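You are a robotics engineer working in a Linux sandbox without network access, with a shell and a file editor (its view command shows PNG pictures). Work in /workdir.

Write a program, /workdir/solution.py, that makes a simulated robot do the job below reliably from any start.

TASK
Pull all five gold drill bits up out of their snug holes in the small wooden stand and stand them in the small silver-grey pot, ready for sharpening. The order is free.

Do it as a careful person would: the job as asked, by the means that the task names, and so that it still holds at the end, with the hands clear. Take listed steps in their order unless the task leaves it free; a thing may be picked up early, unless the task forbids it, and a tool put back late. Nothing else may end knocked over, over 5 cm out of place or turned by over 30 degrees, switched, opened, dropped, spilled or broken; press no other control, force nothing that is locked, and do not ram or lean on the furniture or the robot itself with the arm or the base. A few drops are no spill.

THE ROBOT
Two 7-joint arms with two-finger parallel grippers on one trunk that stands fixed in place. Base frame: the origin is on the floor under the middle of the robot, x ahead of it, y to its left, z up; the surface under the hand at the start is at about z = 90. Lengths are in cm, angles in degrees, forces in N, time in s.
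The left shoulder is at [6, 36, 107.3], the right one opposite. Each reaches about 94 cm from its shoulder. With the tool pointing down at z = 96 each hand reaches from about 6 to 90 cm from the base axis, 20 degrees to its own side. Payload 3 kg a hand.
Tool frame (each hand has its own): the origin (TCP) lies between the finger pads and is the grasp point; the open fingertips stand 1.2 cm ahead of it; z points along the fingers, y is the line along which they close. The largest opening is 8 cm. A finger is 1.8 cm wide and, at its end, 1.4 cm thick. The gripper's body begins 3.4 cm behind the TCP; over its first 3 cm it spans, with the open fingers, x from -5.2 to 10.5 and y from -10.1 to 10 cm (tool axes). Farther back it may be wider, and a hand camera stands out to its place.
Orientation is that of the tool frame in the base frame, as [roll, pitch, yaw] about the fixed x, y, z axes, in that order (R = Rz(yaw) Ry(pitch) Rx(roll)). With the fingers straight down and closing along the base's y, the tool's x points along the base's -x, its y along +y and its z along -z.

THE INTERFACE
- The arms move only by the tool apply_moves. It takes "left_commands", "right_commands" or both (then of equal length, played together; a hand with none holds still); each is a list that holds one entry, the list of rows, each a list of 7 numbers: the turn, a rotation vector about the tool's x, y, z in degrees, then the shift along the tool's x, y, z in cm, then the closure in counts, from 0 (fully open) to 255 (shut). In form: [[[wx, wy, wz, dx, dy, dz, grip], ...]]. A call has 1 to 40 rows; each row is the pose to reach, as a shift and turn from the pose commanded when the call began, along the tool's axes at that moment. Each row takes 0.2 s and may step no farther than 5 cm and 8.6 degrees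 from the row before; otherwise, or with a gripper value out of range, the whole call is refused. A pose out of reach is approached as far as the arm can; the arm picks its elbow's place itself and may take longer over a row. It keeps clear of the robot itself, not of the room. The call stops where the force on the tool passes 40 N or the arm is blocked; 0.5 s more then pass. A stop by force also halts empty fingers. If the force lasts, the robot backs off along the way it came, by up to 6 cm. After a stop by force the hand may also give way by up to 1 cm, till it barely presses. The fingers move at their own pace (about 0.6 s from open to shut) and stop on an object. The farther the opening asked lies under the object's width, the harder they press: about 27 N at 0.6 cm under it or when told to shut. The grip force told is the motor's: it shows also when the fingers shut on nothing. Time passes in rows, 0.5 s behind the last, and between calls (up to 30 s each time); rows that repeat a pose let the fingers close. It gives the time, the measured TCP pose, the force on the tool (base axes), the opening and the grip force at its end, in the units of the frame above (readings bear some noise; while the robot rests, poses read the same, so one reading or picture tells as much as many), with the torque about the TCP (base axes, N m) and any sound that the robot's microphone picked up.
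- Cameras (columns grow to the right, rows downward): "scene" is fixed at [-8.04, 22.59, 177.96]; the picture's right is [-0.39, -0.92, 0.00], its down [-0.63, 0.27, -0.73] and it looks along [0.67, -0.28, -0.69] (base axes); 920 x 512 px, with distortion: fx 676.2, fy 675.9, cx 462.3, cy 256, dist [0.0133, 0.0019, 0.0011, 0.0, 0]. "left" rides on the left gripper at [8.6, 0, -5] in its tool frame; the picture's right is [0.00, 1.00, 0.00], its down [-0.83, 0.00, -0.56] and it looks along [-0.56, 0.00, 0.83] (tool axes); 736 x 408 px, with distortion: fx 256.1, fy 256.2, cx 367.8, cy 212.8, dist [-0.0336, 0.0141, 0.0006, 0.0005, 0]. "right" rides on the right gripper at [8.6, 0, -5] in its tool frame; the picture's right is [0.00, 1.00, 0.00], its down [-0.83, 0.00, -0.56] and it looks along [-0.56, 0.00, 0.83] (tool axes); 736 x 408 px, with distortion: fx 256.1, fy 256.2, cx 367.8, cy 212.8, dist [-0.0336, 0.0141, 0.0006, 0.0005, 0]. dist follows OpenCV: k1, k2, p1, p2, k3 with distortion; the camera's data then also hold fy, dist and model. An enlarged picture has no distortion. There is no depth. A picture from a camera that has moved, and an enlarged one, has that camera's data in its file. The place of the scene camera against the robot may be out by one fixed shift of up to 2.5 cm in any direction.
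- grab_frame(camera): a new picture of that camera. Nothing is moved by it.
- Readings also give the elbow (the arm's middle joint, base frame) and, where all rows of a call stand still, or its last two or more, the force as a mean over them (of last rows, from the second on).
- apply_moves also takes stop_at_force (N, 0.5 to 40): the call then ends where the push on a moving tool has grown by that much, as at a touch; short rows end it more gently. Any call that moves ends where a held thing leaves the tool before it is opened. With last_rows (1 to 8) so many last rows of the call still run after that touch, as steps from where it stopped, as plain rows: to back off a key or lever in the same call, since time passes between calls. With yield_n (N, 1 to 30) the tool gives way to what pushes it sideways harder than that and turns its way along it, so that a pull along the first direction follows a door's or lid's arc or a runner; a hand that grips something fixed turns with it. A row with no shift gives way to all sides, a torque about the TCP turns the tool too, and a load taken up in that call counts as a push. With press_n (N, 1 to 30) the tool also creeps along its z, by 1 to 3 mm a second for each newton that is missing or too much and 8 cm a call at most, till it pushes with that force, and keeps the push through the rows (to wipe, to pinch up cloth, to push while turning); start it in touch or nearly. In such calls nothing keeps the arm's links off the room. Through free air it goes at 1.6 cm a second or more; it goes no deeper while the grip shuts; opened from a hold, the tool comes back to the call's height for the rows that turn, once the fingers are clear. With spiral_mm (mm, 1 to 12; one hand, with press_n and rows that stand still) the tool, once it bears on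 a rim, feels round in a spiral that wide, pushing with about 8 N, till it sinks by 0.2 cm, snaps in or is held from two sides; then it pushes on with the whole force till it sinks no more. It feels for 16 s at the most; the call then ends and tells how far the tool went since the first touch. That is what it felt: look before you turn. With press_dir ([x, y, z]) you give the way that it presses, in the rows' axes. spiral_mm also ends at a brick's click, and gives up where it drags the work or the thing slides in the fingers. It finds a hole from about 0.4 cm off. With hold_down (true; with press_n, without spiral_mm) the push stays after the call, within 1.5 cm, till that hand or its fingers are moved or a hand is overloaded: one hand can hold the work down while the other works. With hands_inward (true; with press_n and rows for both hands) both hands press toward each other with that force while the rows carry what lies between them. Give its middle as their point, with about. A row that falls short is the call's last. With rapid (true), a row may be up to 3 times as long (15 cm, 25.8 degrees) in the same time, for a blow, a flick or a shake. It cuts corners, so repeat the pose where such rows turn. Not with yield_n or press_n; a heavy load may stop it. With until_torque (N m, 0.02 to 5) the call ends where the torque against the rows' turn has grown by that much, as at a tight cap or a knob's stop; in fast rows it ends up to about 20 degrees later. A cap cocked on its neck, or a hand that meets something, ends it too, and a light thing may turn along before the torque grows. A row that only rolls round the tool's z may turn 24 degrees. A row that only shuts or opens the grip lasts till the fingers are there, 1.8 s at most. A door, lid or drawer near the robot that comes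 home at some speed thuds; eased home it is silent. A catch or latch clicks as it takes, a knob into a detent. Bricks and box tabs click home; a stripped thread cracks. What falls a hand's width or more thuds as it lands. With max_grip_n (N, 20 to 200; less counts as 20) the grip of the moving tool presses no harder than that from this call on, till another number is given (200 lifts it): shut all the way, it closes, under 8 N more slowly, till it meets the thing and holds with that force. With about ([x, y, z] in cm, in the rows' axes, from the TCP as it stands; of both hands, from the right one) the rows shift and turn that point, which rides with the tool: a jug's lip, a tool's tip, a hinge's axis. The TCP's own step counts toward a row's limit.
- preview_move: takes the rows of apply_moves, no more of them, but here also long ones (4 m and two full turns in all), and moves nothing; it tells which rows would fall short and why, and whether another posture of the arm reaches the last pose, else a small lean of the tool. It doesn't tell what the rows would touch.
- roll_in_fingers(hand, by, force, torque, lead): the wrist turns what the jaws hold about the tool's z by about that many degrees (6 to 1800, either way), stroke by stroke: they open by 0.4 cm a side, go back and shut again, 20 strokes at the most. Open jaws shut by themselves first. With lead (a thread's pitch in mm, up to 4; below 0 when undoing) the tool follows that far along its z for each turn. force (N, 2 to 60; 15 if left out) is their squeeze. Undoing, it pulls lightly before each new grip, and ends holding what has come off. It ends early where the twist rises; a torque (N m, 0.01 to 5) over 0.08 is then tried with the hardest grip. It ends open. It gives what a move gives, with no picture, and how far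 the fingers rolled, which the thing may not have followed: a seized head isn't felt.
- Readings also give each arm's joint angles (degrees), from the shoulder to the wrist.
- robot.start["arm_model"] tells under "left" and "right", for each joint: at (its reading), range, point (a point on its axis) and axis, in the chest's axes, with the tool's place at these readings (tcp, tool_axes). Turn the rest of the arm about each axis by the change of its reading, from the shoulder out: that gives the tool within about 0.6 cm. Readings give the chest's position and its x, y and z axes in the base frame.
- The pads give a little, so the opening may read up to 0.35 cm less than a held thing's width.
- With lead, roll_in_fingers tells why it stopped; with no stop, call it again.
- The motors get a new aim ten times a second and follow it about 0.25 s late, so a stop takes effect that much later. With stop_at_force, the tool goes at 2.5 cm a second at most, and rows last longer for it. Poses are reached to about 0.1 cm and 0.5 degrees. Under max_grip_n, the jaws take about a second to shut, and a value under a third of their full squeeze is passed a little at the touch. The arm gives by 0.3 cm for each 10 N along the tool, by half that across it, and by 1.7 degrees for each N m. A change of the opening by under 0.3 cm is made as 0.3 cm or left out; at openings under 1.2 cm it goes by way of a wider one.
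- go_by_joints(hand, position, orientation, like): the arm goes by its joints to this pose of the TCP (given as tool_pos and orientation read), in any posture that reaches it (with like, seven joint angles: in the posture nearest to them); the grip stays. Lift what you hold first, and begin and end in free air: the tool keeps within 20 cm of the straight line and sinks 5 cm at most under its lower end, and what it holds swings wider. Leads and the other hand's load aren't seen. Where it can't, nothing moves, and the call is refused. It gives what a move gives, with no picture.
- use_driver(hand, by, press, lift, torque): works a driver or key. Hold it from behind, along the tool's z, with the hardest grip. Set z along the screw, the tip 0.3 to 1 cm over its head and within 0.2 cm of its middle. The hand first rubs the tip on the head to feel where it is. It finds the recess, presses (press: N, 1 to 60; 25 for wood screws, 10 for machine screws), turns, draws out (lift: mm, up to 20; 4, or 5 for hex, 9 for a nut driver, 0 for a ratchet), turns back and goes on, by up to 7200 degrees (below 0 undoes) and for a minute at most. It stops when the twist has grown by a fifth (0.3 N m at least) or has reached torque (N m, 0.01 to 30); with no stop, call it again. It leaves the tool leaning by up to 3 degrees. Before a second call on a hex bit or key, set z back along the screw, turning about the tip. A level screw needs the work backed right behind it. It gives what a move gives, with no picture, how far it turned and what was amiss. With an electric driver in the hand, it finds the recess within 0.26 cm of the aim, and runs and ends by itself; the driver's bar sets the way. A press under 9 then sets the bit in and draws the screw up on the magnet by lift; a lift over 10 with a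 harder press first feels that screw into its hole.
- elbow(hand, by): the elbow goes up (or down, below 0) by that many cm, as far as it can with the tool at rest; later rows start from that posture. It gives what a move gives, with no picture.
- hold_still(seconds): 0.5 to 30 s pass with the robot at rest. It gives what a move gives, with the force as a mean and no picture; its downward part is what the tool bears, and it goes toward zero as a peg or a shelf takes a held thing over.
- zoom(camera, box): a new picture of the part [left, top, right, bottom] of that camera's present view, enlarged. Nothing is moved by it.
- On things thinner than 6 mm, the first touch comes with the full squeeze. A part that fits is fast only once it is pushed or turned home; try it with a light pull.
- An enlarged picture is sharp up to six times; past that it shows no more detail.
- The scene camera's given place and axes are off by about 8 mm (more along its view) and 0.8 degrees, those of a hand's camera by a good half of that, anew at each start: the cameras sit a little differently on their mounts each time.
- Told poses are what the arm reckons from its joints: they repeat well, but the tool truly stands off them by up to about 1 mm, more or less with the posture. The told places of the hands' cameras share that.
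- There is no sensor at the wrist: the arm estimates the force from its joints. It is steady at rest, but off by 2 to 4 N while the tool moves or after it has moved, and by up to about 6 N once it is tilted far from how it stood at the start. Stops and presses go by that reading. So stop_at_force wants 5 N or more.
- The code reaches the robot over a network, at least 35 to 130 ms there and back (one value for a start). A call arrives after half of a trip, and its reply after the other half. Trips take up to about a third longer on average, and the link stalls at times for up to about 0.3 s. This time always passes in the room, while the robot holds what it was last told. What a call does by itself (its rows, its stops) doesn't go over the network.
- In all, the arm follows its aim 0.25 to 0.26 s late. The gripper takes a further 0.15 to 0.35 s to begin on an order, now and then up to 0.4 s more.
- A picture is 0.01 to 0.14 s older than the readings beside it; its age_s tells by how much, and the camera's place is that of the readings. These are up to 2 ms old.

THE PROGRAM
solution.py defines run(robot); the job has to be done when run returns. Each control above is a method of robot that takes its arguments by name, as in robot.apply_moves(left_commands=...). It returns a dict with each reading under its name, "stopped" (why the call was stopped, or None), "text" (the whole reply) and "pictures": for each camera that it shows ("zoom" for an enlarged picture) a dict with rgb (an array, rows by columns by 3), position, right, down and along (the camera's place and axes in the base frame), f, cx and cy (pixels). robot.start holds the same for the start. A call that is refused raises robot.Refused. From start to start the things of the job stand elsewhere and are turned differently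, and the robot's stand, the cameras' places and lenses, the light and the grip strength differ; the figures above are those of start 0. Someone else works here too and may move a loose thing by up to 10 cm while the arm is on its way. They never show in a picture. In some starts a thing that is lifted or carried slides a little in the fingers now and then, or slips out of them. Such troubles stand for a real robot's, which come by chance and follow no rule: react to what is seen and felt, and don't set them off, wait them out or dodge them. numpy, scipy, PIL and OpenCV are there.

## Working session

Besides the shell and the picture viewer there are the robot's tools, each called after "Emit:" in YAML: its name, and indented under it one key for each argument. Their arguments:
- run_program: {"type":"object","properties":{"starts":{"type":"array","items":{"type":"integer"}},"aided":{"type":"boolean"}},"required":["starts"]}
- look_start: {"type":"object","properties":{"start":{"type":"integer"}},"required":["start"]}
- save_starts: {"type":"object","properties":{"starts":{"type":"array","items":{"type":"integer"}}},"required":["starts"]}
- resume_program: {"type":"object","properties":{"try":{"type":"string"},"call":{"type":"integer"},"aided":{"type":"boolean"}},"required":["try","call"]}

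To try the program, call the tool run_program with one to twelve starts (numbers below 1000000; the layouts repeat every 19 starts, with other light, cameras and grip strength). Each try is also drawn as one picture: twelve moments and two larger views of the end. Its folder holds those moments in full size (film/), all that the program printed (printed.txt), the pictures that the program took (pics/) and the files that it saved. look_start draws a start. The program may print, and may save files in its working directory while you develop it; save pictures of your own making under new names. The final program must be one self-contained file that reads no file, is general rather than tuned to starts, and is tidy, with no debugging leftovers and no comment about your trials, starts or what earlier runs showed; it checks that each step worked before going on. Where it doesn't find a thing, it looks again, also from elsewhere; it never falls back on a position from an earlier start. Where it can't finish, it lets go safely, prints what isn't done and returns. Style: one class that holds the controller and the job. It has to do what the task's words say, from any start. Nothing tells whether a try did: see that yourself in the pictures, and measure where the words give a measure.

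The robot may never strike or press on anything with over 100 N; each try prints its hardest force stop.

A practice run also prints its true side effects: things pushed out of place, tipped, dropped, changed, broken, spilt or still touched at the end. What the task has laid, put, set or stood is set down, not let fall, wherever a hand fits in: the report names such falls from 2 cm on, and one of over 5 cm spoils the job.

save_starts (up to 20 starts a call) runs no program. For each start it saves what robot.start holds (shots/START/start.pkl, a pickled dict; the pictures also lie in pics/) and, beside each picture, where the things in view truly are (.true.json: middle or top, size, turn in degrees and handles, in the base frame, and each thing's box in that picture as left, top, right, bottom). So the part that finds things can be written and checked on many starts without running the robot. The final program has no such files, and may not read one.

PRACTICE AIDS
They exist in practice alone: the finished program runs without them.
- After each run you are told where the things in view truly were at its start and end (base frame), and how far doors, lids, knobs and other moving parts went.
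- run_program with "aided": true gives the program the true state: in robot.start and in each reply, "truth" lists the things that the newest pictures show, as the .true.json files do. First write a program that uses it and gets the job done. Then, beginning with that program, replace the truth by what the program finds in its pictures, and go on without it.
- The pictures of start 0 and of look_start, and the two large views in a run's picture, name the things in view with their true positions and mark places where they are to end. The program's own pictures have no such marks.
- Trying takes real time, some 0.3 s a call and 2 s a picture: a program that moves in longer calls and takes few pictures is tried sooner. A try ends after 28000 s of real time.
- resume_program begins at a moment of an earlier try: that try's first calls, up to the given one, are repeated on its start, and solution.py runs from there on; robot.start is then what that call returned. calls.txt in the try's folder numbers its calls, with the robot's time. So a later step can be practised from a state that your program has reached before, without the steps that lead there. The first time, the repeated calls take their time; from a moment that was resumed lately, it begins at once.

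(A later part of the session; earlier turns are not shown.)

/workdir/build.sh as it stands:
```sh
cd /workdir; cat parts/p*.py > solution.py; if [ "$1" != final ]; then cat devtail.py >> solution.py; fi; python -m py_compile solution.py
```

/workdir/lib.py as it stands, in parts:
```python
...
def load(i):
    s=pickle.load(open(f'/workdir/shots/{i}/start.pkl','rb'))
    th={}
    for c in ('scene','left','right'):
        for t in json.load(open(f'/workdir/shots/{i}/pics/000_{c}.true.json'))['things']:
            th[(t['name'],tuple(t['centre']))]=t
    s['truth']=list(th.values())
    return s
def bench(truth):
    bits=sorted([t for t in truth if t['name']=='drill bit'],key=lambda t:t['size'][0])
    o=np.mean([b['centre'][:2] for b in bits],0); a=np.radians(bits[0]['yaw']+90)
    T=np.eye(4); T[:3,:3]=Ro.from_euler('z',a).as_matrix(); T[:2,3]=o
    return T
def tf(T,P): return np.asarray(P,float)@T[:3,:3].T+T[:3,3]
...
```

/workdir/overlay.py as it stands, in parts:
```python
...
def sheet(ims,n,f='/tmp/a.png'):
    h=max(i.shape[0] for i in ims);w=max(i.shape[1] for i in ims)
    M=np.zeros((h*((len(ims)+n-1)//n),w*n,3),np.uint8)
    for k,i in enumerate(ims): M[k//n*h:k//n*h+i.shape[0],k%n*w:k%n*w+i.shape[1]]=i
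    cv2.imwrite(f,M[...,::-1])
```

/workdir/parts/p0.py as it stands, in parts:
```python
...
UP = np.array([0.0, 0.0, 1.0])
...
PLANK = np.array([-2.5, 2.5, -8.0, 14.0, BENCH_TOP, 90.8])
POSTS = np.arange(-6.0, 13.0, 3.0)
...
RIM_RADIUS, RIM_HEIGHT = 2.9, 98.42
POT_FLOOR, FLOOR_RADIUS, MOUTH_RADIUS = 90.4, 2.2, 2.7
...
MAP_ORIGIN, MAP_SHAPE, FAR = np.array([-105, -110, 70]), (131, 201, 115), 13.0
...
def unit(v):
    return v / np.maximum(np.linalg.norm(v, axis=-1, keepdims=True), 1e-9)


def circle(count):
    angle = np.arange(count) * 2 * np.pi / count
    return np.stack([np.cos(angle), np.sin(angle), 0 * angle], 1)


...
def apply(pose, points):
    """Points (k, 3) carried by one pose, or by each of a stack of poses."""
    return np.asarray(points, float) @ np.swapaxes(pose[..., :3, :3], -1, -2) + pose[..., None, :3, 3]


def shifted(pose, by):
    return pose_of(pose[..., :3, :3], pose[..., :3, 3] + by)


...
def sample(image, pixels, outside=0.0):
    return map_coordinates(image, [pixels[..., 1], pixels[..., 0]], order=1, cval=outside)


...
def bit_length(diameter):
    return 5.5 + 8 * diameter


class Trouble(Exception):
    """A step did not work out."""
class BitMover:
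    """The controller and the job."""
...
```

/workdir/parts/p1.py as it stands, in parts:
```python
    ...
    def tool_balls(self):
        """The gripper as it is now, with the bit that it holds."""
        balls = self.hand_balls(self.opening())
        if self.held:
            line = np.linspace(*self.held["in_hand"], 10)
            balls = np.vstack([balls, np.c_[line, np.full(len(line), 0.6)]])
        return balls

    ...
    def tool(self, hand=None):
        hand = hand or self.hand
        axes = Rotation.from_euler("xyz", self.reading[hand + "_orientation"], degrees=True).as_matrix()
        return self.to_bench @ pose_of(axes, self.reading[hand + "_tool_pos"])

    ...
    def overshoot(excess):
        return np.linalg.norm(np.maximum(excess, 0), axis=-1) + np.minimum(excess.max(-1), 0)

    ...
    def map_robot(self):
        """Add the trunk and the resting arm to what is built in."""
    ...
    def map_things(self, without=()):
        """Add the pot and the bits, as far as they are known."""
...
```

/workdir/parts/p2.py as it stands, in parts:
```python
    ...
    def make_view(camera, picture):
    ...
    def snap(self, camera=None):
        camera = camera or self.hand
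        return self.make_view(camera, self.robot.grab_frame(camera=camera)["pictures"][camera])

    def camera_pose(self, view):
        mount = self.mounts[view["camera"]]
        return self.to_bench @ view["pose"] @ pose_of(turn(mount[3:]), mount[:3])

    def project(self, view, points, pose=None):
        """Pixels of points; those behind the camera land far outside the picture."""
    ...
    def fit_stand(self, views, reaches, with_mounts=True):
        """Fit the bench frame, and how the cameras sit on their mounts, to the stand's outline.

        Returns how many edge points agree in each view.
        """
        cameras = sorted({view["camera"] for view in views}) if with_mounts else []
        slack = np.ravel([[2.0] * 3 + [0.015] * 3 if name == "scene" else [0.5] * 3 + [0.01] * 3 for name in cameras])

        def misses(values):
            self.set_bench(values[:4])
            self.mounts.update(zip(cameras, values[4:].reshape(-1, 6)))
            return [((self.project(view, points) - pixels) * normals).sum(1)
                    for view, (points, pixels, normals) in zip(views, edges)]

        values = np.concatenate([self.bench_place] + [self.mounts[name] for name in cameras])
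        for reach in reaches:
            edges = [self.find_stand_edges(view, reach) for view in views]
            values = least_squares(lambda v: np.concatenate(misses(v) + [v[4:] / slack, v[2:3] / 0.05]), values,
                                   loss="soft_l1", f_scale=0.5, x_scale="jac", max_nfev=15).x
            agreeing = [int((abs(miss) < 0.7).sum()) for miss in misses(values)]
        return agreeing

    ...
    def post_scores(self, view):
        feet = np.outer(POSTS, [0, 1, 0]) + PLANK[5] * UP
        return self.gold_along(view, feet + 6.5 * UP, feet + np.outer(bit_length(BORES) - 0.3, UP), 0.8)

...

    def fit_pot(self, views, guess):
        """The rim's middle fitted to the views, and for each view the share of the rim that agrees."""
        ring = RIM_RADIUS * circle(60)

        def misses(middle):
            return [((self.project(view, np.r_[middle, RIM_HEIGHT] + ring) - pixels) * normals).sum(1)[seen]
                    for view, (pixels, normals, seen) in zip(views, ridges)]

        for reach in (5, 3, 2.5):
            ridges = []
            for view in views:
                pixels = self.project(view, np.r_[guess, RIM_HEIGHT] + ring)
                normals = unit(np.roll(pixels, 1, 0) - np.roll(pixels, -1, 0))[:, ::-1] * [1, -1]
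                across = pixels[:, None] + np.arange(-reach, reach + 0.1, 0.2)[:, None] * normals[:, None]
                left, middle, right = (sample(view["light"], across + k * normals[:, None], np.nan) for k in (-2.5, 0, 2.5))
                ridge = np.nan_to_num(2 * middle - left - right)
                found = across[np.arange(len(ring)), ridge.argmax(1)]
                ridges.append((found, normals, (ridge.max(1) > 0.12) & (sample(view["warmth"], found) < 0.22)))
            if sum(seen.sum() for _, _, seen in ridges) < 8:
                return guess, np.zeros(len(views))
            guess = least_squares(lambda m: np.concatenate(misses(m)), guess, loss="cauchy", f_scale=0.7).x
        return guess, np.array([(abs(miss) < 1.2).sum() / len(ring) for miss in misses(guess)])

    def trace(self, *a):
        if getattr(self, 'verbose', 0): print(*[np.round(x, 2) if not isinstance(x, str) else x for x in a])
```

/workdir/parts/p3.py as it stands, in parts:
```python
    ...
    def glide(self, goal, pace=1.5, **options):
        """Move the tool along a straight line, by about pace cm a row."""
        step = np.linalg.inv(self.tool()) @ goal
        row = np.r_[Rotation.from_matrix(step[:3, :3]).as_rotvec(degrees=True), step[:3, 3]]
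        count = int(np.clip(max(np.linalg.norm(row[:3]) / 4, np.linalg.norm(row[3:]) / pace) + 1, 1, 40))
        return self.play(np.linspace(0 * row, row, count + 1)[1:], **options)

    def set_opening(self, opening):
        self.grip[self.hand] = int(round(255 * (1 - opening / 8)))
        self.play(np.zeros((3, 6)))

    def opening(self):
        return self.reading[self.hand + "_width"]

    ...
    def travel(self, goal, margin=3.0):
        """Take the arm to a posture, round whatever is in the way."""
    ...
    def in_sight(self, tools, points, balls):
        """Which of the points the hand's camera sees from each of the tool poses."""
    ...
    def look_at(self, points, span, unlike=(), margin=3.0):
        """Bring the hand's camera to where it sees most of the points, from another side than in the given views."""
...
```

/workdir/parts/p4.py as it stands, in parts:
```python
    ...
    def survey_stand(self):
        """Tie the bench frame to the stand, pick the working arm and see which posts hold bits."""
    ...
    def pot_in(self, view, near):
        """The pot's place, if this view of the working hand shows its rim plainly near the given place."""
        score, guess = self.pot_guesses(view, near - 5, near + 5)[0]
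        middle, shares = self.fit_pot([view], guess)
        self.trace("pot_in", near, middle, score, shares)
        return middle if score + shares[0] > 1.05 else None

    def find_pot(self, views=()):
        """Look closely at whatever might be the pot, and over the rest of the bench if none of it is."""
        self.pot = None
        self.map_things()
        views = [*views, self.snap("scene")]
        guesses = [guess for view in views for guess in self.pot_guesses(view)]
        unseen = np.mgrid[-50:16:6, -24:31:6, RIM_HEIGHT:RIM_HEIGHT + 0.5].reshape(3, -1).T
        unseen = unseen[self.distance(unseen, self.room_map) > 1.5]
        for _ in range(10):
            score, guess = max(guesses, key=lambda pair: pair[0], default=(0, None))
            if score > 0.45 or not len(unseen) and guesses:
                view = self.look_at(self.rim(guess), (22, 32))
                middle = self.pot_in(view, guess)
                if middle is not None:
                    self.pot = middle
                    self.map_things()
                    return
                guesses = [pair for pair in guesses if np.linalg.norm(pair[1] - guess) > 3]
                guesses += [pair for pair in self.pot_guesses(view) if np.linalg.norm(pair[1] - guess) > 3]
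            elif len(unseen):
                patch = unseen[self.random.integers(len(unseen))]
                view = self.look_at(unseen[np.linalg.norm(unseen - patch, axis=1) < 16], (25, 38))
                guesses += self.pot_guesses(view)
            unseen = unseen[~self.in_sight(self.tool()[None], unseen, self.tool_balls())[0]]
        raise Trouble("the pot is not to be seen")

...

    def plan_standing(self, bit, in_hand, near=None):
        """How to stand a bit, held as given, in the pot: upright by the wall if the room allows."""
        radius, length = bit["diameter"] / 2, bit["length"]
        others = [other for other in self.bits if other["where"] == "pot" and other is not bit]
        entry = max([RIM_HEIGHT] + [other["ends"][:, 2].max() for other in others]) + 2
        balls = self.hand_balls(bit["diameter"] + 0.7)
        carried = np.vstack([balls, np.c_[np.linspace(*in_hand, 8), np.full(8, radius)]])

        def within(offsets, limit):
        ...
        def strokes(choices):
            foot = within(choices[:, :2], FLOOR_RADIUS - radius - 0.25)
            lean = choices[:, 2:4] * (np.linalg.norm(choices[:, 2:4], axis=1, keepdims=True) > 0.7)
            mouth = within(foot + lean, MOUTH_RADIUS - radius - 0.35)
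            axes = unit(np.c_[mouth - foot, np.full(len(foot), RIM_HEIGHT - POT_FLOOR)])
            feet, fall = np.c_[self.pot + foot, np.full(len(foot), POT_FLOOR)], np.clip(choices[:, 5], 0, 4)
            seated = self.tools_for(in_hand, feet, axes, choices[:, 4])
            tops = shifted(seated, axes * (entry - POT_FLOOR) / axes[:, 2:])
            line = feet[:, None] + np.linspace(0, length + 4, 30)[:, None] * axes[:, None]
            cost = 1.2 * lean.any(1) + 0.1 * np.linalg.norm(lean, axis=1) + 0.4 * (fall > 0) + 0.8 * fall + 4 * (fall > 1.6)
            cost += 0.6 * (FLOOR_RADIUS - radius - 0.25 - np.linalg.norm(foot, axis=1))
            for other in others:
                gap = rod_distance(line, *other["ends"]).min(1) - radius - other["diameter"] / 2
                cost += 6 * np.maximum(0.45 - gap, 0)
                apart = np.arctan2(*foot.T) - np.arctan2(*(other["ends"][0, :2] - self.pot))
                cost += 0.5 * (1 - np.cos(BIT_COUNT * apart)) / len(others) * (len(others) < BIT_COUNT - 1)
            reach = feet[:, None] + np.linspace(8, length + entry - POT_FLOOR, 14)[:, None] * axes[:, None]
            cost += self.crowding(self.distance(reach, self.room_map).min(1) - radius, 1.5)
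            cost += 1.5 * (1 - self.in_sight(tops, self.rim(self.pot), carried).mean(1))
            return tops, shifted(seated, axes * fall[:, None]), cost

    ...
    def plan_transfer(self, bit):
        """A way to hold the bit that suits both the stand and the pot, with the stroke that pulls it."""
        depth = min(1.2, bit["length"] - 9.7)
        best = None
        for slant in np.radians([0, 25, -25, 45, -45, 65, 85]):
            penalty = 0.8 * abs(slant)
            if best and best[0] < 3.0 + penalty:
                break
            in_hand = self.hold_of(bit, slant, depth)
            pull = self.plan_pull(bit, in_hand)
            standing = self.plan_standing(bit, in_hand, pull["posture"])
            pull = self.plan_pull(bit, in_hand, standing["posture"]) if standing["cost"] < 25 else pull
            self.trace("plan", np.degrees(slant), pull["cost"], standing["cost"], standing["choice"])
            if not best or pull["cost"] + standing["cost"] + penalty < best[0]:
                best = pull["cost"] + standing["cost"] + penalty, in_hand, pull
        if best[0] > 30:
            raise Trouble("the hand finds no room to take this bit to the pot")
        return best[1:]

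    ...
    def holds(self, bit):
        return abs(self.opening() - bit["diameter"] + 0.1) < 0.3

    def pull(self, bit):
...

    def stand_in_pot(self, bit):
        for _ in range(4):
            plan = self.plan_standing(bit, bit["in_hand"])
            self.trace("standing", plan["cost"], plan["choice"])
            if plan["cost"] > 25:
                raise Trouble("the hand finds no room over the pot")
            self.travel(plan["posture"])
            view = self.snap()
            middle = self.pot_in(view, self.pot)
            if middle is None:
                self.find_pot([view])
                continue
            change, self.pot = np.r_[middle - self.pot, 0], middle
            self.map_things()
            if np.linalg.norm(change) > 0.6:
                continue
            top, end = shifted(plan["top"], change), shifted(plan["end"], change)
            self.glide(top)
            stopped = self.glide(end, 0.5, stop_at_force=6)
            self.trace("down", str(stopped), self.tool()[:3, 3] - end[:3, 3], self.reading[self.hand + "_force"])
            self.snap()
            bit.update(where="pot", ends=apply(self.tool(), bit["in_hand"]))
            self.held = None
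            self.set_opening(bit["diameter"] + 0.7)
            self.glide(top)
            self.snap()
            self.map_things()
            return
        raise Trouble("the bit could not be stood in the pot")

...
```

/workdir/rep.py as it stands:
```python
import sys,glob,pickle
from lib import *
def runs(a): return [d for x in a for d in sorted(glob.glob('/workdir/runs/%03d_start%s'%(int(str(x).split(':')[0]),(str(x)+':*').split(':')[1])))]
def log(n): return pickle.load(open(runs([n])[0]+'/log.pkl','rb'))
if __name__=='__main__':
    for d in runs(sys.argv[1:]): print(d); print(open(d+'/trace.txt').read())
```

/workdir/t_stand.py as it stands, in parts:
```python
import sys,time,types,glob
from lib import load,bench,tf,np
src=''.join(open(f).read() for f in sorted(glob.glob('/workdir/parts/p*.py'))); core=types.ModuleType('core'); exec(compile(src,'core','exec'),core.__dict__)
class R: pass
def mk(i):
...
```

```bash
cd /workdir; cat > sm.py <<'E'
import sys
from rep import *
def summ(d):
    D=pickle.load(open(d+'/log.pkl','rb')); L=D['log']; i=int(d.split('start')[1].split('_')[0]); T=bench(load(i%19)['truth']); Ti=np.linalg.inv(T); h=D['hand']
    out=[]; pot=None; cur=None; tilts={}; shut=False; last=None
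    for k,(name,a,o) in enumerate(L):
        if isinstance(o,str): out.append(f'{k}:REFUSED'); continue
        if h+'_tool_pos' in o: tool=np.array(o[h+'_tool_pos']); R=Ro.from_euler('xyz',o[h+'_orientation'],degrees=True).as_matrix(); w=o[h+'_width']
        if name=='apply_moves' and h+'_commands' in a:
            g=a[h+'_commands'][0][-1][6]
            if g==255 and not shut: out.append(f'\n  {k}:grip{w}'); last=None; cur=w
            if g<255 and shut: out.append(f'{k}:open'); rel=True
            shut=g==255
        st=o.get('stopped')
        if st: out.append(f"{k}:"+('SLIP@%.1f'%tool[2] if 'left the tool' in st else 'touch' if 'as much as' in st else 'STOP '+st[:70]))
        if not o.get('pictures'): continue
        tl=dict(tilts)
        for t in o.get('truth',[]):
            c=np.array(t['centre'])
            if t['name']=='brush pot':
                p=np.r_[tf(Ti,c)[:2],t['tilt']/5]
                if pot is None or abs(p-pot).max()>.35: out.append(f"{k}:POT{p[:2].round(1)}t{t['tilt']}"); pot=p
            if t['name']=='drill bit':
                dd=min(t['size']); loc=R.T@(c-tool)
                if shut and abs(dd-cur)<.05 and w>.3:
                    if last is None or abs(loc-last).max()>.25: out.append(f"{k}:hold{loc.round(1)}t{t['tilt']}")
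                    last=loc; foot=t['foot_top_z'][0]
                else: tl[dd]=t['tilt'] if t['foot_top_z'][0]<91.2 else 1000+t['tilt']
        ch={a:b for a,b in tl.items() if abs(b-tilts.get(a,0))>4}
        if ch: out.append(f'{k}:tilt{ch}')
        tilts=tl
    E=Ti@np.linalg.inv(D['to_bench']); print(d.split('/')[-1],'err',E[:3,3],'%.2f'%np.degrees(E[1,0]),' '.join(out))
if __name__=='__main__':
    for d in runs(sys.argv[1:]): summ(d)
E
python sm.py 9:1 9:3 9:4 9:5 9:6 9:9; python rep.py 9:7 9:3 | grep -E "standing|down" | cut -c1-100
```

```text
009_start1 err [ 0.07 -0.06 -0.02] 0.06 0:POT[-9.2  1.9]t0 
  18:grip0.59 20:hold[-0.1 -0.   4.5]t0 27:open 
  33:grip0.67 35:hold[-0.   0.   4.4]t0 42:open 
  48:grip0.8 50:hold[-0.   0.   4.7]t0 57:open 
  64:grip0.88 66:hold[-0.   0.   5.1]t0 74:open 
  81:grip0.99 83:hold[-0.1  0.   5.5]t0 91:open
009_start3 err [-0.04 -0.03 -0.05] 0.16 0:POT[-48.2 -12.8]t0 
  19:grip0.51 21:tilt{0.6: 1000} 28:tilt{0.6: 0} 29:open 
  37:grip0.67 39:hold[ 1.9 -0.   3.9]t0 48:open 
  56:grip0.8 58:hold[-0.2  0.   4.7]t0 66:open 68:tilt{0.8: 24, 0.7: 25, 0.6: 23} 
  74:grip0.86 76:hold[2.1 0.  4.5]t1 83:touch 85:open 
  93:grip0.93 95:hold[ 20.3 -46.9   5.7]t1 95:tilt{1.0: 1000} 99:hold[ 9.2 -0.  23.4]t1 102:hold[ 0.8 -0.1  6.8]t6 102:tilt{1.0: 0} 103:open 105:tilt{0.9: 6}
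009_start4 err [ 0.09  0.   -0.  ] 0.19 0:POT[-31.   -5.9]t0 
  16:grip0.55 18:hold[ 0.  -0.1  4.6]t1 24:touch 26:open 28:tilt{0.6: 24} 
  33:grip0.7 35:hold[-0.   0.   4.3]t0 43:open 
  50:grip0.8 52:hold[-0.  -0.   4.8]t0 60:open 
  68:grip0.9 70:hold[0.1 0.  5.3]t0 78:open 
  85:grip0.99 87:hold[-2.5  0.   5. ]t0 92:touch 94:open
009_start5 err [-0.03  0.   -0.  ] 0.01 0:POT[-14.  -13.2]t0 
  19:grip0.61 21:hold[-0.  -0.   4.4]t0 28:open 
  34:grip0.7 36:hold[ 0.1 -0.   4.4]t0 45:open 
  51:grip0.8 53:hold[-0.  -0.   4.8]t0 60:open 
  66:grip0.9 68:hold[-0.1 -0.   5.1]t0 75:open 
  81:grip0.99 83:hold[-0.1  0.   5.6]t0 91:open
009_start6 err [0.   0.07 0.  ] -0.08 0:POT[-12.9   4. ]t0 
  18:grip0.61 20:hold[0.1 0.  4.6]t0 27:open 
  34:grip0.67 36:hold[ 0.1 -0.   4.4]t0 43:open 
  49:grip0.81 51:hold[0.1 0.  4.7]t0 59:open 
  65:grip0.9 67:hold[0.  0.  5.3]t1 74:open 
  81:grip0.99 83:hold[ 0.  -0.1  5.7]t0 91:open
009_start9 err [-0.01  0.06 -0.  ] 0.15 0:POT[-37.2  -6.7]t0 
  17:grip0.48 19:tilt{0.6: 1000} 26:tilt{0.6: 0} 27:open 29:tilt{0.6: 23} 
  35:grip0.7 37:hold[-0.   0.1  4.3]t0 45:open 
  53:grip0.79 55:hold[-0.1 -0.   4.9]t0 63:open 
  72:grip0.9 74:hold[0.1 0.  5.1]t0 82:open 
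  90:grip0.99 92:hold[-2.4 -0.   5.1]t1 99:open
18 36 standing 1.11 [ 1.84 -1.47  0.09 -0.05  2.69 -0.58]
23 46 down None [0.07 0.09 0.03] [-0.6  0.   1.9]
34 60 standing 1.56 [ 1.5   1.08 -0.06  0.27  2.79 -0.37]
39 71 down None [ 0.04 -0.03  0.01] [-0.9  0.7 -0.2]
50 87 standing 1.21 [-0.58 -2.02  0.17  0.22  2.5  -0.42]
56 98 down None [-0.02  0.1   0.02] [-0.7  0.2  2.6]
67 115 standing 1.12 [-1.69 -0.07 -0.09  0.36  0.72 -0.56]
72 127 down None [ 0.04 -0.02  0.03] [-0.8  0.   0.1]
82 148 standing 2.5 [-0.92  1.28  0.01  0.31  2.58 -0.28]
87 160 down stopped in row 24 (left hand): the force on the tool changed by as much as was asked; th
21 42 standing 2.14 [ 1.33  1.41 -0.23 -0.05 -0.67 -0.29]
27 53 down None [ 0.05 -0.06  0.05] [-0.4  2.1 -1.7]
39 79 standing 2.5 [ 1.92 -1.09 -0.64  0.02 -0.33 -4.45]
46 92 down None [ 0.07 -0.05  0.06] [-1.5  0.3  0.1]
58 118 standing 3.86 [-1.88 -0.32  1.39  1.85 -2.15 -1.39]
64 132 down None [-0.07  0.08  0.09] [ 0.1  0.7 -2.9]
76 158 standing 4.43 [-0.72 -1.34  0.56 -0.03 -0.56 -0.52]
83 170 down stopped in row 21 (left hand): the force on the tool changed by as much as was asked; th
95 194 standing 4.95 [ 0.32  0.09  0.17 -0.51 -0.53  0.75]
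101 209 down None [-0.04 -0.1  -0.05] [-2.8  0.5 -1.7]
```

```bash
cd /workdir; cat > det.py <<'E'
import sys
from rep import *
n,k0,k1=sys.argv[1],int(sys.argv[2]),int(sys.argv[3])
D=log(n); L=D['log']; i=int(n.split(':')[1]); Ti=np.linalg.inv(bench(load(i%19)['truth'])); h=D['hand']
for k in range(k0,k1+1):
    name,a,o=L[k]
    if isinstance(o,str): print(k,o); continue
    if h+'_tool_pos' in o:
        R=Ti[:3,:3]@Ro.from_euler('xyz',o[h+'_orientation'],degrees=True).as_matrix()
        print(k,name[:5],'t',o['time'],tf(Ti,o[h+'_tool_pos']),'z',R[:,2],'y',R[:2,1],'w',o[h+'_width'],'F',o[h+'_force'],(o['stopped'] or '')[11:40])
    else: print(k,'  ',' '.join(f"{min(t['size'])}:{tf(Ti,t['centre']).round(1)}t{t['tilt']}" for t in o.get('truth',[]) if t['name']=='brush pot' or t['name']=='drill bit' and abs(tf(Ti,t['centre'])[0])>.5))
E
python det.py 9:4 22 28; python det.py 9:9 24 29; python det.py 9:7 71 76; for s in 1 3 4 5 6 7 9 10; do python rep.py 9:$s | grep pot_in | tail -3 | cut -d']' -f2- | tr '\n' ' '; echo; done
```

```text
22    5.8:[-31.   -5.9  94.3]t0 0.6:[-29.7  -6.1 105.4]t1
23 apply t 38.3 [-29.27  -5.85 110.18] z [-0.  0. -1.] y [0.58 0.81] w 0.55 F [0.0, 0.5, -0.4] 
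24 apply t 43.4 [-29.2   -5.78 100.16] z [ 0.   -0.01 -1.  ] y [0.58 0.81] w 0.55 F [0.3, -0.6, 1.0] row 21 (right hand): the forc
25    5.8:[-31.   -5.9  94.3]t0 0.6:[-29.3  -5.9  95.6]t2
26 apply t 45.0 [-29.2   -5.78 100.16] z [ 0.   -0.01 -1.  ] y [0.58 0.81] w 1.25 F [0.2, -0.6, 0.9] 
27 apply t 47.0 [-29.37  -5.87 110.17] z [ 0.  0. -1.] y [0.58 0.81] w 1.25 F [0.2, 0.6, -0.1] 
28    5.8:[-31.   -5.9  94.3]t0 0.6:[-31.3  -7.   95.2]t24
24 apply t 41.5 [-35.67  -6.79 110.08] z [ 0. -0. -1.] y [0.99 0.16] w 0.48 F [0.5, 0.7, 0.7] 
25 apply t 46.1 [-35.6   -6.74 100.2 ] z [-0.    0.01 -1.  ] y [0.99 0.16] w 0.48 F [1.1, 1.0, 4.2] 
26    5.8:[-37.2  -6.7  94.3]t0 0.6:[-35.6  -6.8  95.6]t0
27 apply t 47.8 [-35.6   -6.72 100.08] z [-0.    0.01 -1.  ] y [0.99 0.16] w 1.3 F [1.3, 0.9, 2.4] 
28 apply t 49.8 [-35.65  -6.79 110.15] z [-0.   -0.01 -1.  ] y [0.99 0.16] w 1.3 F [1.5, 1.8, -1.9] 
29    5.8:[-37.2  -6.7  94.3]t0 0.6:[-37.3  -5.6  95.3]t23
71 apply t 120.6 [-29.63  -0.35 115.71] z [-0.28  0.32 -0.9 ] y [0.75 0.66] w 0.91 F [0.8, -1.3, -1.4] 
72 apply t 126.8 [-29.61  -0.35 101.82] z [-0.28  0.31 -0.91] y [0.75 0.66] w 0.91 F [-0.8, 0.0, 0.1] 
73    5.8:[-28.2  -0.3  94.3]t0 0.9:[-29.6  -0.3  96.8]t0 0.8:[-28.8  -1.7  96.3]t0 0.7:[-27.    0.5  95.9]t0 0.6:[-26.9  -1.3  95.5]t0
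74 apply t 128.4 [-29.61  -0.35 101.82] z [-0.28  0.31 -0.91] y [0.75 0.66] w 1.6 F [-0.5, -0.1, -0.6] 
75 apply t 131.0 [-29.67  -0.31 115.69] z [-0.27  0.32 -0.91] y [0.75 0.66] w 1.6 F [-0.6, -1.5, -1.3] 
76    5.8:[-28.2  -0.3  94.3]t0 0.9:[-28.    1.2  96.5]t21 0.8:[-29.2   0.4  96. ]t24 0.7:[-27.8  -1.5  95.7]t22 0.6:[-29.   -1.1  95.2]t23
 [-9.16  1.9 ] 0.89 [0.98]  [-9.21  1.89] 0.87 [1.]  [-9.2   1.87] 0.82 [1.] 
 [-48.43 -12.67] 0.75 [0.98]  [-48.31 -12.69] 0.49 [0.68]  [-48.31 -12.61] 0.43 [0.67] 
 [-31.17  -5.79] 0.8 [0.92]  [-31.22  -5.92] 0.49 [0.82]  [-31.16  -5.76] 0.76 [0.92] 
 [-14.1  -13.24] 0.56 [0.85]  [-14.1  -13.19] 0.55 [0.82]  [-14.03 -13.28] 0.71 [0.98] 
 [-13.09   3.94] 0.49 [0.8]  [-13.06   3.98] 0.5 [0.9]  [-12.93   4.04] 0.76 [1.] 
 [-28.36  -0.12] 0.9 [0.97]  [-28.23  -0.22] 0.72 [0.95]  [-28.36  -0.3 ] 0.57 [0.85] 
 [-37.23  -6.69] 0.7 [0.92]  [-37.38  -6.73] 0.5 [0.6]  [-37.28  -6.51] 0.57 [0.85] 
 [-44.77 -18.03] 0.55 [0.85]  [-44.87 -18.06] 0.53 [0.82]  [-44.99 -17.94] 0.43 [0.63] 
```

```bash
cd /workdir; python - <<'E'
p='parts/p2.py'; s=open(p).read()
s=s.replace("[v[4:] / slack, v[2:3] / 0.05]","[v[4:] / slack, v[2:3] / 0.005]")
s=s.replace('''        return self.make_view(camera, self.robot.grab_frame(camera=camera)["pictures"][camera])
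''','''        view = self.make_view(camera, self.robot.grab_frame(camera=camera)["pictures"][camera])
        balls = self.tool_balls()
        view["own"] = np.c_[apply(self.tool(), balls[:, :3]), balls[:, 3]][balls[:, 2] > -3]
        return view
''')
i=s.index("    def fit_pot(self"); j=s.index("    def trace(")
s=s[:i]+'''    def fit_pot(self, views, guess):
        """The rim's middle fitted to the views, and the share of the rim that agrees with it."""
        ways = circle(60)
        for reach in (0.5, 0.3, 0.2):
            found = []
            for view in views:
                across = np.r_[guess, RIM_HEIGHT] + ways[:, None] * (RIM_RADIUS + np.linspace(-reach, reach, 31))[:, None]
                inner, rim, outer = (sample(view["light"], self.project(view, across + k * ways[:, None]), np.nan)
                                     for k in (-0.3, 0, 0.3))
                ridge = np.nan_to_num(2 * rim - inner - outer)
                points = across[np.arange(len(ways)), ridge.argmax(1)]
                found.append(points[(ridge.max(1) > 0.12) & (sample(view["warmth"], self.project(view, points)) < 0.22), :2])
            found = np.vstack(found)
            if len(found) < 8:
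                return guess, 0
            fit = least_squares(lambda m: np.linalg.norm(found - m, axis=1) - RIM_RADIUS, guess, loss="cauchy", f_scale=0.06)
            guess = fit.x
        return guess, (abs(fit.fun) < 0.11).sum() / len(ways) / len(views)

    # ---------------------------------------------------------------- finding bits

    def discs(self, view, balls):
        """A mask of balls (x, y, z, radius)."""
        pose = self.camera_pose(view)
        depth = (balls[:, :3] - pose[:3, 3]) @ pose[:3, 2]
        balls, depth = balls[depth > 2], depth[depth > 2]
        mask = np.zeros(view["size"][::-1], np.uint8)
        for (x, y), size in zip(self.project(view, balls[:, :3]), 1.1 * view["focus"][0] * balls[:, 3] / depth):
            cv2.circle(mask, (int(x), int(y)), int(size) + 1, 1, -1)
        return mask > 0

    def gold_evidence(self, view):
        """Above zero where gold shows that nothing known accounts for, below zero where there is none."""
        evidence = np.clip((view["warmth"] - 0.15) / 0.2, 0, 1) - 0.45
        skin = np.argwhere(abs(self.fixed_map[45:127, 60:170, 21:46] + 0.3) < 0.55) + MAP_ORIGIN + [45, 60, 21]
        known = [skin] + [np.linspace(*bit["ends"], 20) for bit in self.bits if bit["where"] == "stand"]
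        known = np.vstack(known + [[[x, y, 90.4] for x in np.arange(-2, 2.1) for y in np.arange(-7.5, 14)]])
        evidence[self.discs(view, np.c_[known, np.full(len(known), 0.85)]) & (evidence > 0)] = 0
        evidence[self.discs(view, view["own"])] = 0
        return cv2.GaussianBlur(evidence, (0, 0), 1.8)

    def flute_samples(self, view, bit, feet, axes):
        """Pixels along the gold part of a bit that stands in the pot in each given way, and the area each stands for."""
        points = feet[:, None] + axes[:, None] * bit["length"] * np.linspace(0.45, 0.97, 10)[:, None]
        pixels = self.project(view, points)
        sight = self.camera_pose(view)[:3, 3] - points
        mouth = points + sight * (RIM_HEIGHT - points[..., 2:]) / sight[..., 2:]
        shown = (points[..., 2] > RIM_HEIGHT) | (np.linalg.norm(mouth[..., :2] - self.pot, axis=-1) < MOUTH_RADIUS - 0.1)
        shown &= ((pixels > 0) & (pixels < view["size"] - 1)).all(-1)
        spacing = np.linalg.norm(np.gradient(pixels, axis=1), axis=-1) * np.linalg.norm(sight, axis=-1) / view["focus"][0]
        column, row = np.moveaxis(np.round(pixels * shown[..., None]).astype(int), -1, 0)
        return row, column, shown * (spacing + 0.08) * bit["diameter"]

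    def fit_potted(self, views):
        """Work out how the bits stand in the pot. Returns for each how much of it shows as gold, from 0 to 1."""
        bits = sorted((bit for bit in self.bits if bit["where"] == "pot"), key=lambda bit: -bit["length"])
        layers = [self.gold_evidence(view) for view in views]
        grid = np.mgrid[-2.4:2.5:0.3, -2.4:2.5:0.3].reshape(2, -1).T
        options = []
        for bit in bits:
            low, high = (grid[np.linalg.norm(grid, axis=1) < r - bit["diameter"] / 2 + 0.15] for r in (FLOOR_RADIUS, MOUTH_RADIUS))
            low, high = np.repeat(low, len(high), 0), np.tile(high, (len(low), 1))
            feet = np.vstack([bit["ends"][0], np.c_[self.pot + low, np.full(len(low), POT_FLOOR)]])
            axes = unit(np.vstack([bit["ends"][1] - bit["ends"][0], np.c_[high - low, np.full(len(low), RIM_HEIGHT - POT_FLOOR)]]))
            slack = (FLOOR_RADIUS + MOUTH_RADIUS - bit["diameter"]) - np.linalg.norm(low, axis=1) - np.linalg.norm(high, axis=1)
            lean = np.linalg.norm(high - low, axis=1)
            likely = np.r_[0.3, -0.12 * np.minimum(np.maximum(slack, 0), lean)]
            options.append((feet, axes, likely, [self.flute_samples(view, bit, feet, axes) for view in views]))

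        def ends_of(k, choice):
            return options[k][0][choice] + np.outer([0, bits[k]["length"]], options[k][1][choice])

        def scores(k, chosen):
            feet, axes, total, samples = options[k]
            others = [(ends_of(j, choice), bits[j]["diameter"] / 2) for j, choice in chosen.items() if j != k]
            taken = [np.c_[np.linspace(0.6 * ends[0] + 0.4 * ends[1], ends[1], 24), np.full(24, r)] for ends, r in others]
            for view, layer, (row, column, area) in zip(views, layers, samples):
                if taken:
                    layer = np.where(self.discs(view, np.vstack(taken)), np.minimum(layer, 0.05), layer)
                total = total + (layer[row, column] * area).sum(1) / len(views)
            for ends, r in others:
                normal = unit(np.cross(axes, ends[1] - ends[0]) + 1e-6)
                close = np.linalg.norm(feet - ends[0], axis=1) + np.linalg.norm(axes - unit(ends[1] - ends[0]), axis=1) * 4
                apart = np.maximum(abs(((feet - ends[0]) * normal).sum(1)), np.minimum(close, 1) * (close > 0))
                total = total - 0.8 * np.maximum(r + bits[k]["diameter"] / 2 - 0.2 - apart, 0)
            return total

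        best = None
        for trial in range(4):
            chosen = {k: 0 for k in range(len(bits))} if trial == 0 else {}
            order = self.random.permutation(len(bits)) if trial > 1 else range(len(bits))
            for k in [*order] * 3:
                chosen[k] = scores(k, chosen).argmax()
            worth = sum(scores(k, {j: chosen[j] for j in range(k)})[chosen[k]] for k in chosen)
            if not best or worth > best[0]:
                best = worth, chosen
        support = []
        for k, choice in sorted(best[1].items()):
            bits[k]["ends"] = ends_of(k, choice)
            shown = [(layer[row[choice], column[choice]], area[choice]) for layer, (row, column, area) in zip(layers, options[k][3])]
            support.append(0.45 + sum(value @ area for value, area in shown) / (sum(area.sum() for _, area in shown) + 0.1))
        self.trace("potted", np.array(support), np.array([bit["ends"].mean(0)[:2] for bit in bits]).ravel())
        return np.array(support)

'''+s[j:]
open(p,'w').write(s)

p='parts/p4.py'; s=open(p).read()
s=s.replace('''        middle, shares = self.fit_pot([view], guess)
        self.trace("pot_in", near, middle, score, shares)
        return middle if score + shares[0] > 1.05 else None
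''','''        middle, share = self.fit_pot([view], guess)
        self.trace("pot_in", near, middle, score, share)
        if score + share > 1.15:
            return middle
        middle, share = self.fit_pot([view], near)
        return middle if share > 0.4 and np.linalg.norm(middle - near) < 0.6 else None

    def set_pot(self, middle):
        for bit in self.bits:
            if bit["where"] == "pot":
                bit["ends"] = bit["ends"] + np.r_[middle - self.pot, 0]
        self.pot = middle
        self.map_things()

    def inspect_pot(self):
        """See from several sides where the pot is and how the bits stand in it. Returns whether all of them show."""
        views = [self.snap()]
        marks = np.vstack([self.rim(self.pot)[::2], self.rim(self.pot)[1::2] + 3 * UP])
        for _ in range(3):
            views.append(self.look_at(marks, (15, 23), views))
            middle = self.pot_in(views[-1], self.pot)
            if middle is None or np.linalg.norm(middle - self.pot) > 0.6:
                self.find_pot(views[-1:])
                views, marks = [self.snap()], marks - marks.mean(0) * [1, 1, 0] + np.r_[self.pot, 0]
                continue
            self.set_pot(self.fit_pot(views, middle)[0])
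            support = self.fit_potted(views)
            self.map_things()
            if support.min() > 0.6 and (len(views) > 2 or not self.leaning()):
                return True
        return False

    def leaning(self):
        return [bit for bit in self.bits if bit["where"] == "pot" and unit(bit["ends"][1] - bit["ends"][0])[2] < 0.99]
''')
s=s.replace('''        self.pot = None
        self.map_things()
        views = [*views''','''        views = [*views''')
s=s.replace('''                    self.pot = middle
                    self.map_things()
                    return
''','''                    return self.set_pot(middle)
''')
s=s.replace('''            line = feet[:, None] + np.linspace(0, length + 4, 30)[:, None] * axes[:, None]
''','''            line = feet[:, None] + (fall[:, None] + np.linspace(0, length + 2, 40))[..., None] * axes[:, None]
            ends = shifted(seated, axes * fall[:, None])
''')
s=s.replace('''                cost += 6 * np.maximum(0.45 - gap, 0)
''','''                cost += 6 * np.maximum(0.45 - gap, 0)
                top = apply(np.linalg.inv(ends), np.linspace(other["ends"].mean(0), other["ends"][1], 12))
                gap = self.overshoot(abs(top + 1.2 * UP) - [0.95, radius + 1.9, 2.4]).min(1) - other["diameter"] / 2
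                cost += 2 * np.clip(0.45 - gap, 0, 1)
''')
s=s.replace("return tops, shifted(seated, axes * fall[:, None]), cost","""for foot_before in blocked:
                cost += 2 * np.maximum(1.2 - np.linalg.norm(line - foot_before, axis=-1).min(1), 0)
            return tops, ends, cost""")
s=s.replace("def plan_standing(self, bit, in_hand, near=None):","def plan_standing(self, bit, in_hand, near=None, blocked=()):")
s=s.replace('depth = min(1.2, bit["length"] - 9.7)','depth = min(0.9, bit["length"] - 9.7)')
s=s.replace("return abs(self.opening() - bit[\"diameter\"] + 0.1) < 0.3","return -0.38 < self.opening() - bit[\"diameter\"] < 0.25")
i=s.index("    def stand_in_pot(")
s=s[:i]+'''    def lower(self, bit, top, end):
        """Lower the bit into the pot by feel, checking that the pot stays put. Returns whether it may be let go."""
        for share in (0.6, 0.8, 1.0) if self.leaning() else (1.0,):
            touched = self.glide(top + share * (end - top), 0.5, stop_at_force=6)
            if not self.holds(bit):
                raise Trouble("the bit slipped on its way into the pot")
            short = self.tool()[2, 3] - end[2, 3]
            view = self.snap()
            middle = self.pot_in(view, self.pot)
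            shown = self.in_sight(self.tool()[None], self.rim(self.pot), self.tool_balls()).mean() > 0.55
            pushed = shown and (middle is None or np.linalg.norm(middle - self.pot) > 0.9)
            self.trace("down", str(touched)[:20], short, shown, pushed, self.reading[self.hand + "_force"])
            if touched or pushed:
                return short < 1.5 and (middle is not None or not shown)
        return True

    def stand_in_pot(self, bit):
        blocked = []
        for _ in range(7):
            plan = self.plan_standing(bit, bit["in_hand"], blocked=blocked)
            self.trace("standing", plan["cost"], plan["choice"])
            if plan["cost"] > 25:
                raise Trouble("the hand finds no room over the pot")
            self.travel(plan["posture"])
            view = self.snap()
            middle = self.pot_in(view, self.pot)
            if middle is None or np.linalg.norm(middle - self.pot) > 0.6:
                self.find_pot([view])
                if any(other["where"] == "pot" for other in self.bits):
                    self.inspect_pot()
                continue
            change = np.r_[middle - self.pot, 0]
            self.set_pot(middle)
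            top, end = shifted(plan["top"], change), shifted(plan["end"], change)
            self.glide(top)
            if self.lower(bit, top, end):
                bit.update(where="pot", ends=apply(self.tool(), bit["in_hand"]))
                self.held = None
                self.set_opening(bit["diameter"] + 0.7)
                self.snap()
                self.glide(top)
                self.map_things()
                return
            blocked.append(apply(self.tool(), bit["in_hand"])[0])
            self.glide(top, 0.7)
            if any(other["where"] == "pot" for other in self.bits):
                self.inspect_pot()
        raise Trouble("the bit could not be stood in the pot")

    def find_bit(self, bit):
        """See where a bit has got to that left the fingers."""
        self.held = None
        foot = np.array([0, POSTS[bit["post"]], PLANK[5]])
        bit.update(where="stand", ends=np.array([foot, foot + bit["length"] * UP]))
        self.map_things()
        self.snap("scene")
        views = []
        for _ in range(2):
            views.append(self.look_at(foot + np.outer([5, 8, 11], UP), (16, 24), views))
        scores = [self.post_scores(view)[bit["post"]] for view in views]
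        self.trace("back in hole", scores)
        if min(scores) < 0.5:
            raise Trouble("the bit is lost")

    def run(self):
        try:
            self.find_pot(self.survey_stand())
            for bit in self.bits:
                for _ in range(5):
                    try:
                        if bit["where"] == "stand":
                            self.pull(bit)
                        self.stand_in_pot(bit)
                        break
                    except Trouble as trouble:
                        print(trouble)
                        if self.held and not self.holds(bit):
                            self.set_opening(3)
                            self.glide(shifted(self.tool(), 4 * UP))
                            self.find_bit(bit)
                if not self.inspect_pot():
                    print("unsure")
        except Trouble as trouble:
            print("Not done:", trouble)


def run(robot):
    BitMover(robot).run()
'''
open(p,'w').write(s)
p='parts/p1.py'; s=open(p).read()
s=s.replace('''np.linspace(*self.held["in_hand"], 10)''','''np.linspace(*self.held["in_hand"], 14)''')
open(p,'w').write(s)
E
sh build.sh; cat > t_rod.py <<'E'
from t_stand import *
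from rep import log
from overlay import sheet,cv2
def replay(n):
    D=log(n); r=R(); r.start=D['log'][0][2]; b=core.BitMover(r); core.BitMover.make_fixed_map=lambda self,m=b.fixed_map:m
    b.to_bench=D['to_bench']; b.mounts=D['mounts']; b.hand=D['hand']; b.L=D['log']; b.map_robot(); b.verbose=1; return b
def view(b,k):
    for n,a,o in b.L[:k]:
        if not isinstance(o,str) and 'left_width' in o: b.reading.update(o)
    b.robot.grab_frame=lambda camera:b.L[k][2]; v=b.snap(b.L[k][1]['camera']); v['rgb']=b.L[k][2]['pictures'][v['camera']]['rgb']; return v
def truth(b,k): return {(t['name'][0],min(t['size'])):(tf(b.to_bench,t['centre']),t['tilt']) for t in b.L[k][2]['truth'] if t['name'] in('drill bit','brush pot')}
def show(b,v,at,s=2,h=75):
    im=cv2.resize(v['rgb'],None,fx=s,fy=s,interpolation=cv2.INTER_CUBIC)
    for bit in b.bits:
        if bit['ends'] is not None and bit['where']!='stand': p=np.int32((b.project(v,bit['ends'])+.5)*s); cv2.line(im,tuple(p[0]),tuple(p[1]),(0,255,0),1)
    c=np.int32(b.project(v,np.array([at]))[0]*s).clip(h*s,None); return im[c[1]-h*s:c[1]+h*s,c[0]-h*s:c[0]+h*s]
if __name__=='__main__':
    ims=[]
    for n,k1,k2,ds in(('9:7',76,85,(.6,.7,.8,.9)),('9:3',68,82,(.6,.7,.8)),('9:10',88,100,(.6,.7,.8,.9))):
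        b=replay(n); T=truth(b,k1); b.pot=[p[:2] for k,(p,t) in T.items() if k[0]=='b'][0]
        b.bits=[dict(diameter=d,length=core.bit_length(d),where='pot',ends=np.array([np.r_[b.pot,90.4],np.r_[b.pot,100]])) for d in ds]
        v1=view(b,k1); k2=max(k for k in range(k2+1) if b.L[k][0]=='grab_frame'); b.held=dict(in_hand=np.array([[0,0,12.],[0,0,-1]])); v2=view(b,k2)
        b.pot,sh=b.fit_pot([v1,v2],b.pot); t=time.time(); b.fit_potted([v1,v2]); print(sh,[(T['d',d][0][:2].round(1).tolist(),T['d',d][1]) for d in ds[::-1]],time.time()-t)
        ims+=[show(b,v,np.r_[b.pot,98],h=55) for v in(v1,v2)]
    sheet(ims,6)
E
python t_rod.py
```

```text
potted [0.95 0.91 0.79 0.81] [-28.15   1.19 -29.3    0.55 -27.85  -1.3  -29.19  -1.22]
0.725 [([-28.1, 1.2], 21), ([-29.3, 0.4], 24), ([-27.9, -1.5], 22), ([-29.1, -1.1], 23)] 1.5148100852966309
potted [0.74 0.74 0.92] [-49.35 -12.89 -47.77 -13.28 -48.3  -11.77]
0.6666666666666666 [([-47.7, -11.5], 24), ([-49.1, -12.9], 25), ([-47.8, -13.6], 23)] 1.0809857845306396
potted [0.95 0.73 0.73 0.9 ] [-45.69 -16.96 -46.06 -17.78 -43.42 -18.05 -46.12 -16.55]
0.5 [([-45.9, -16.8], 0), ([-46.1, -18.6], 1), ([-43.3, -18.1], 0), ([-45.7, -17.6], 26)] 1.4182710647583008
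```

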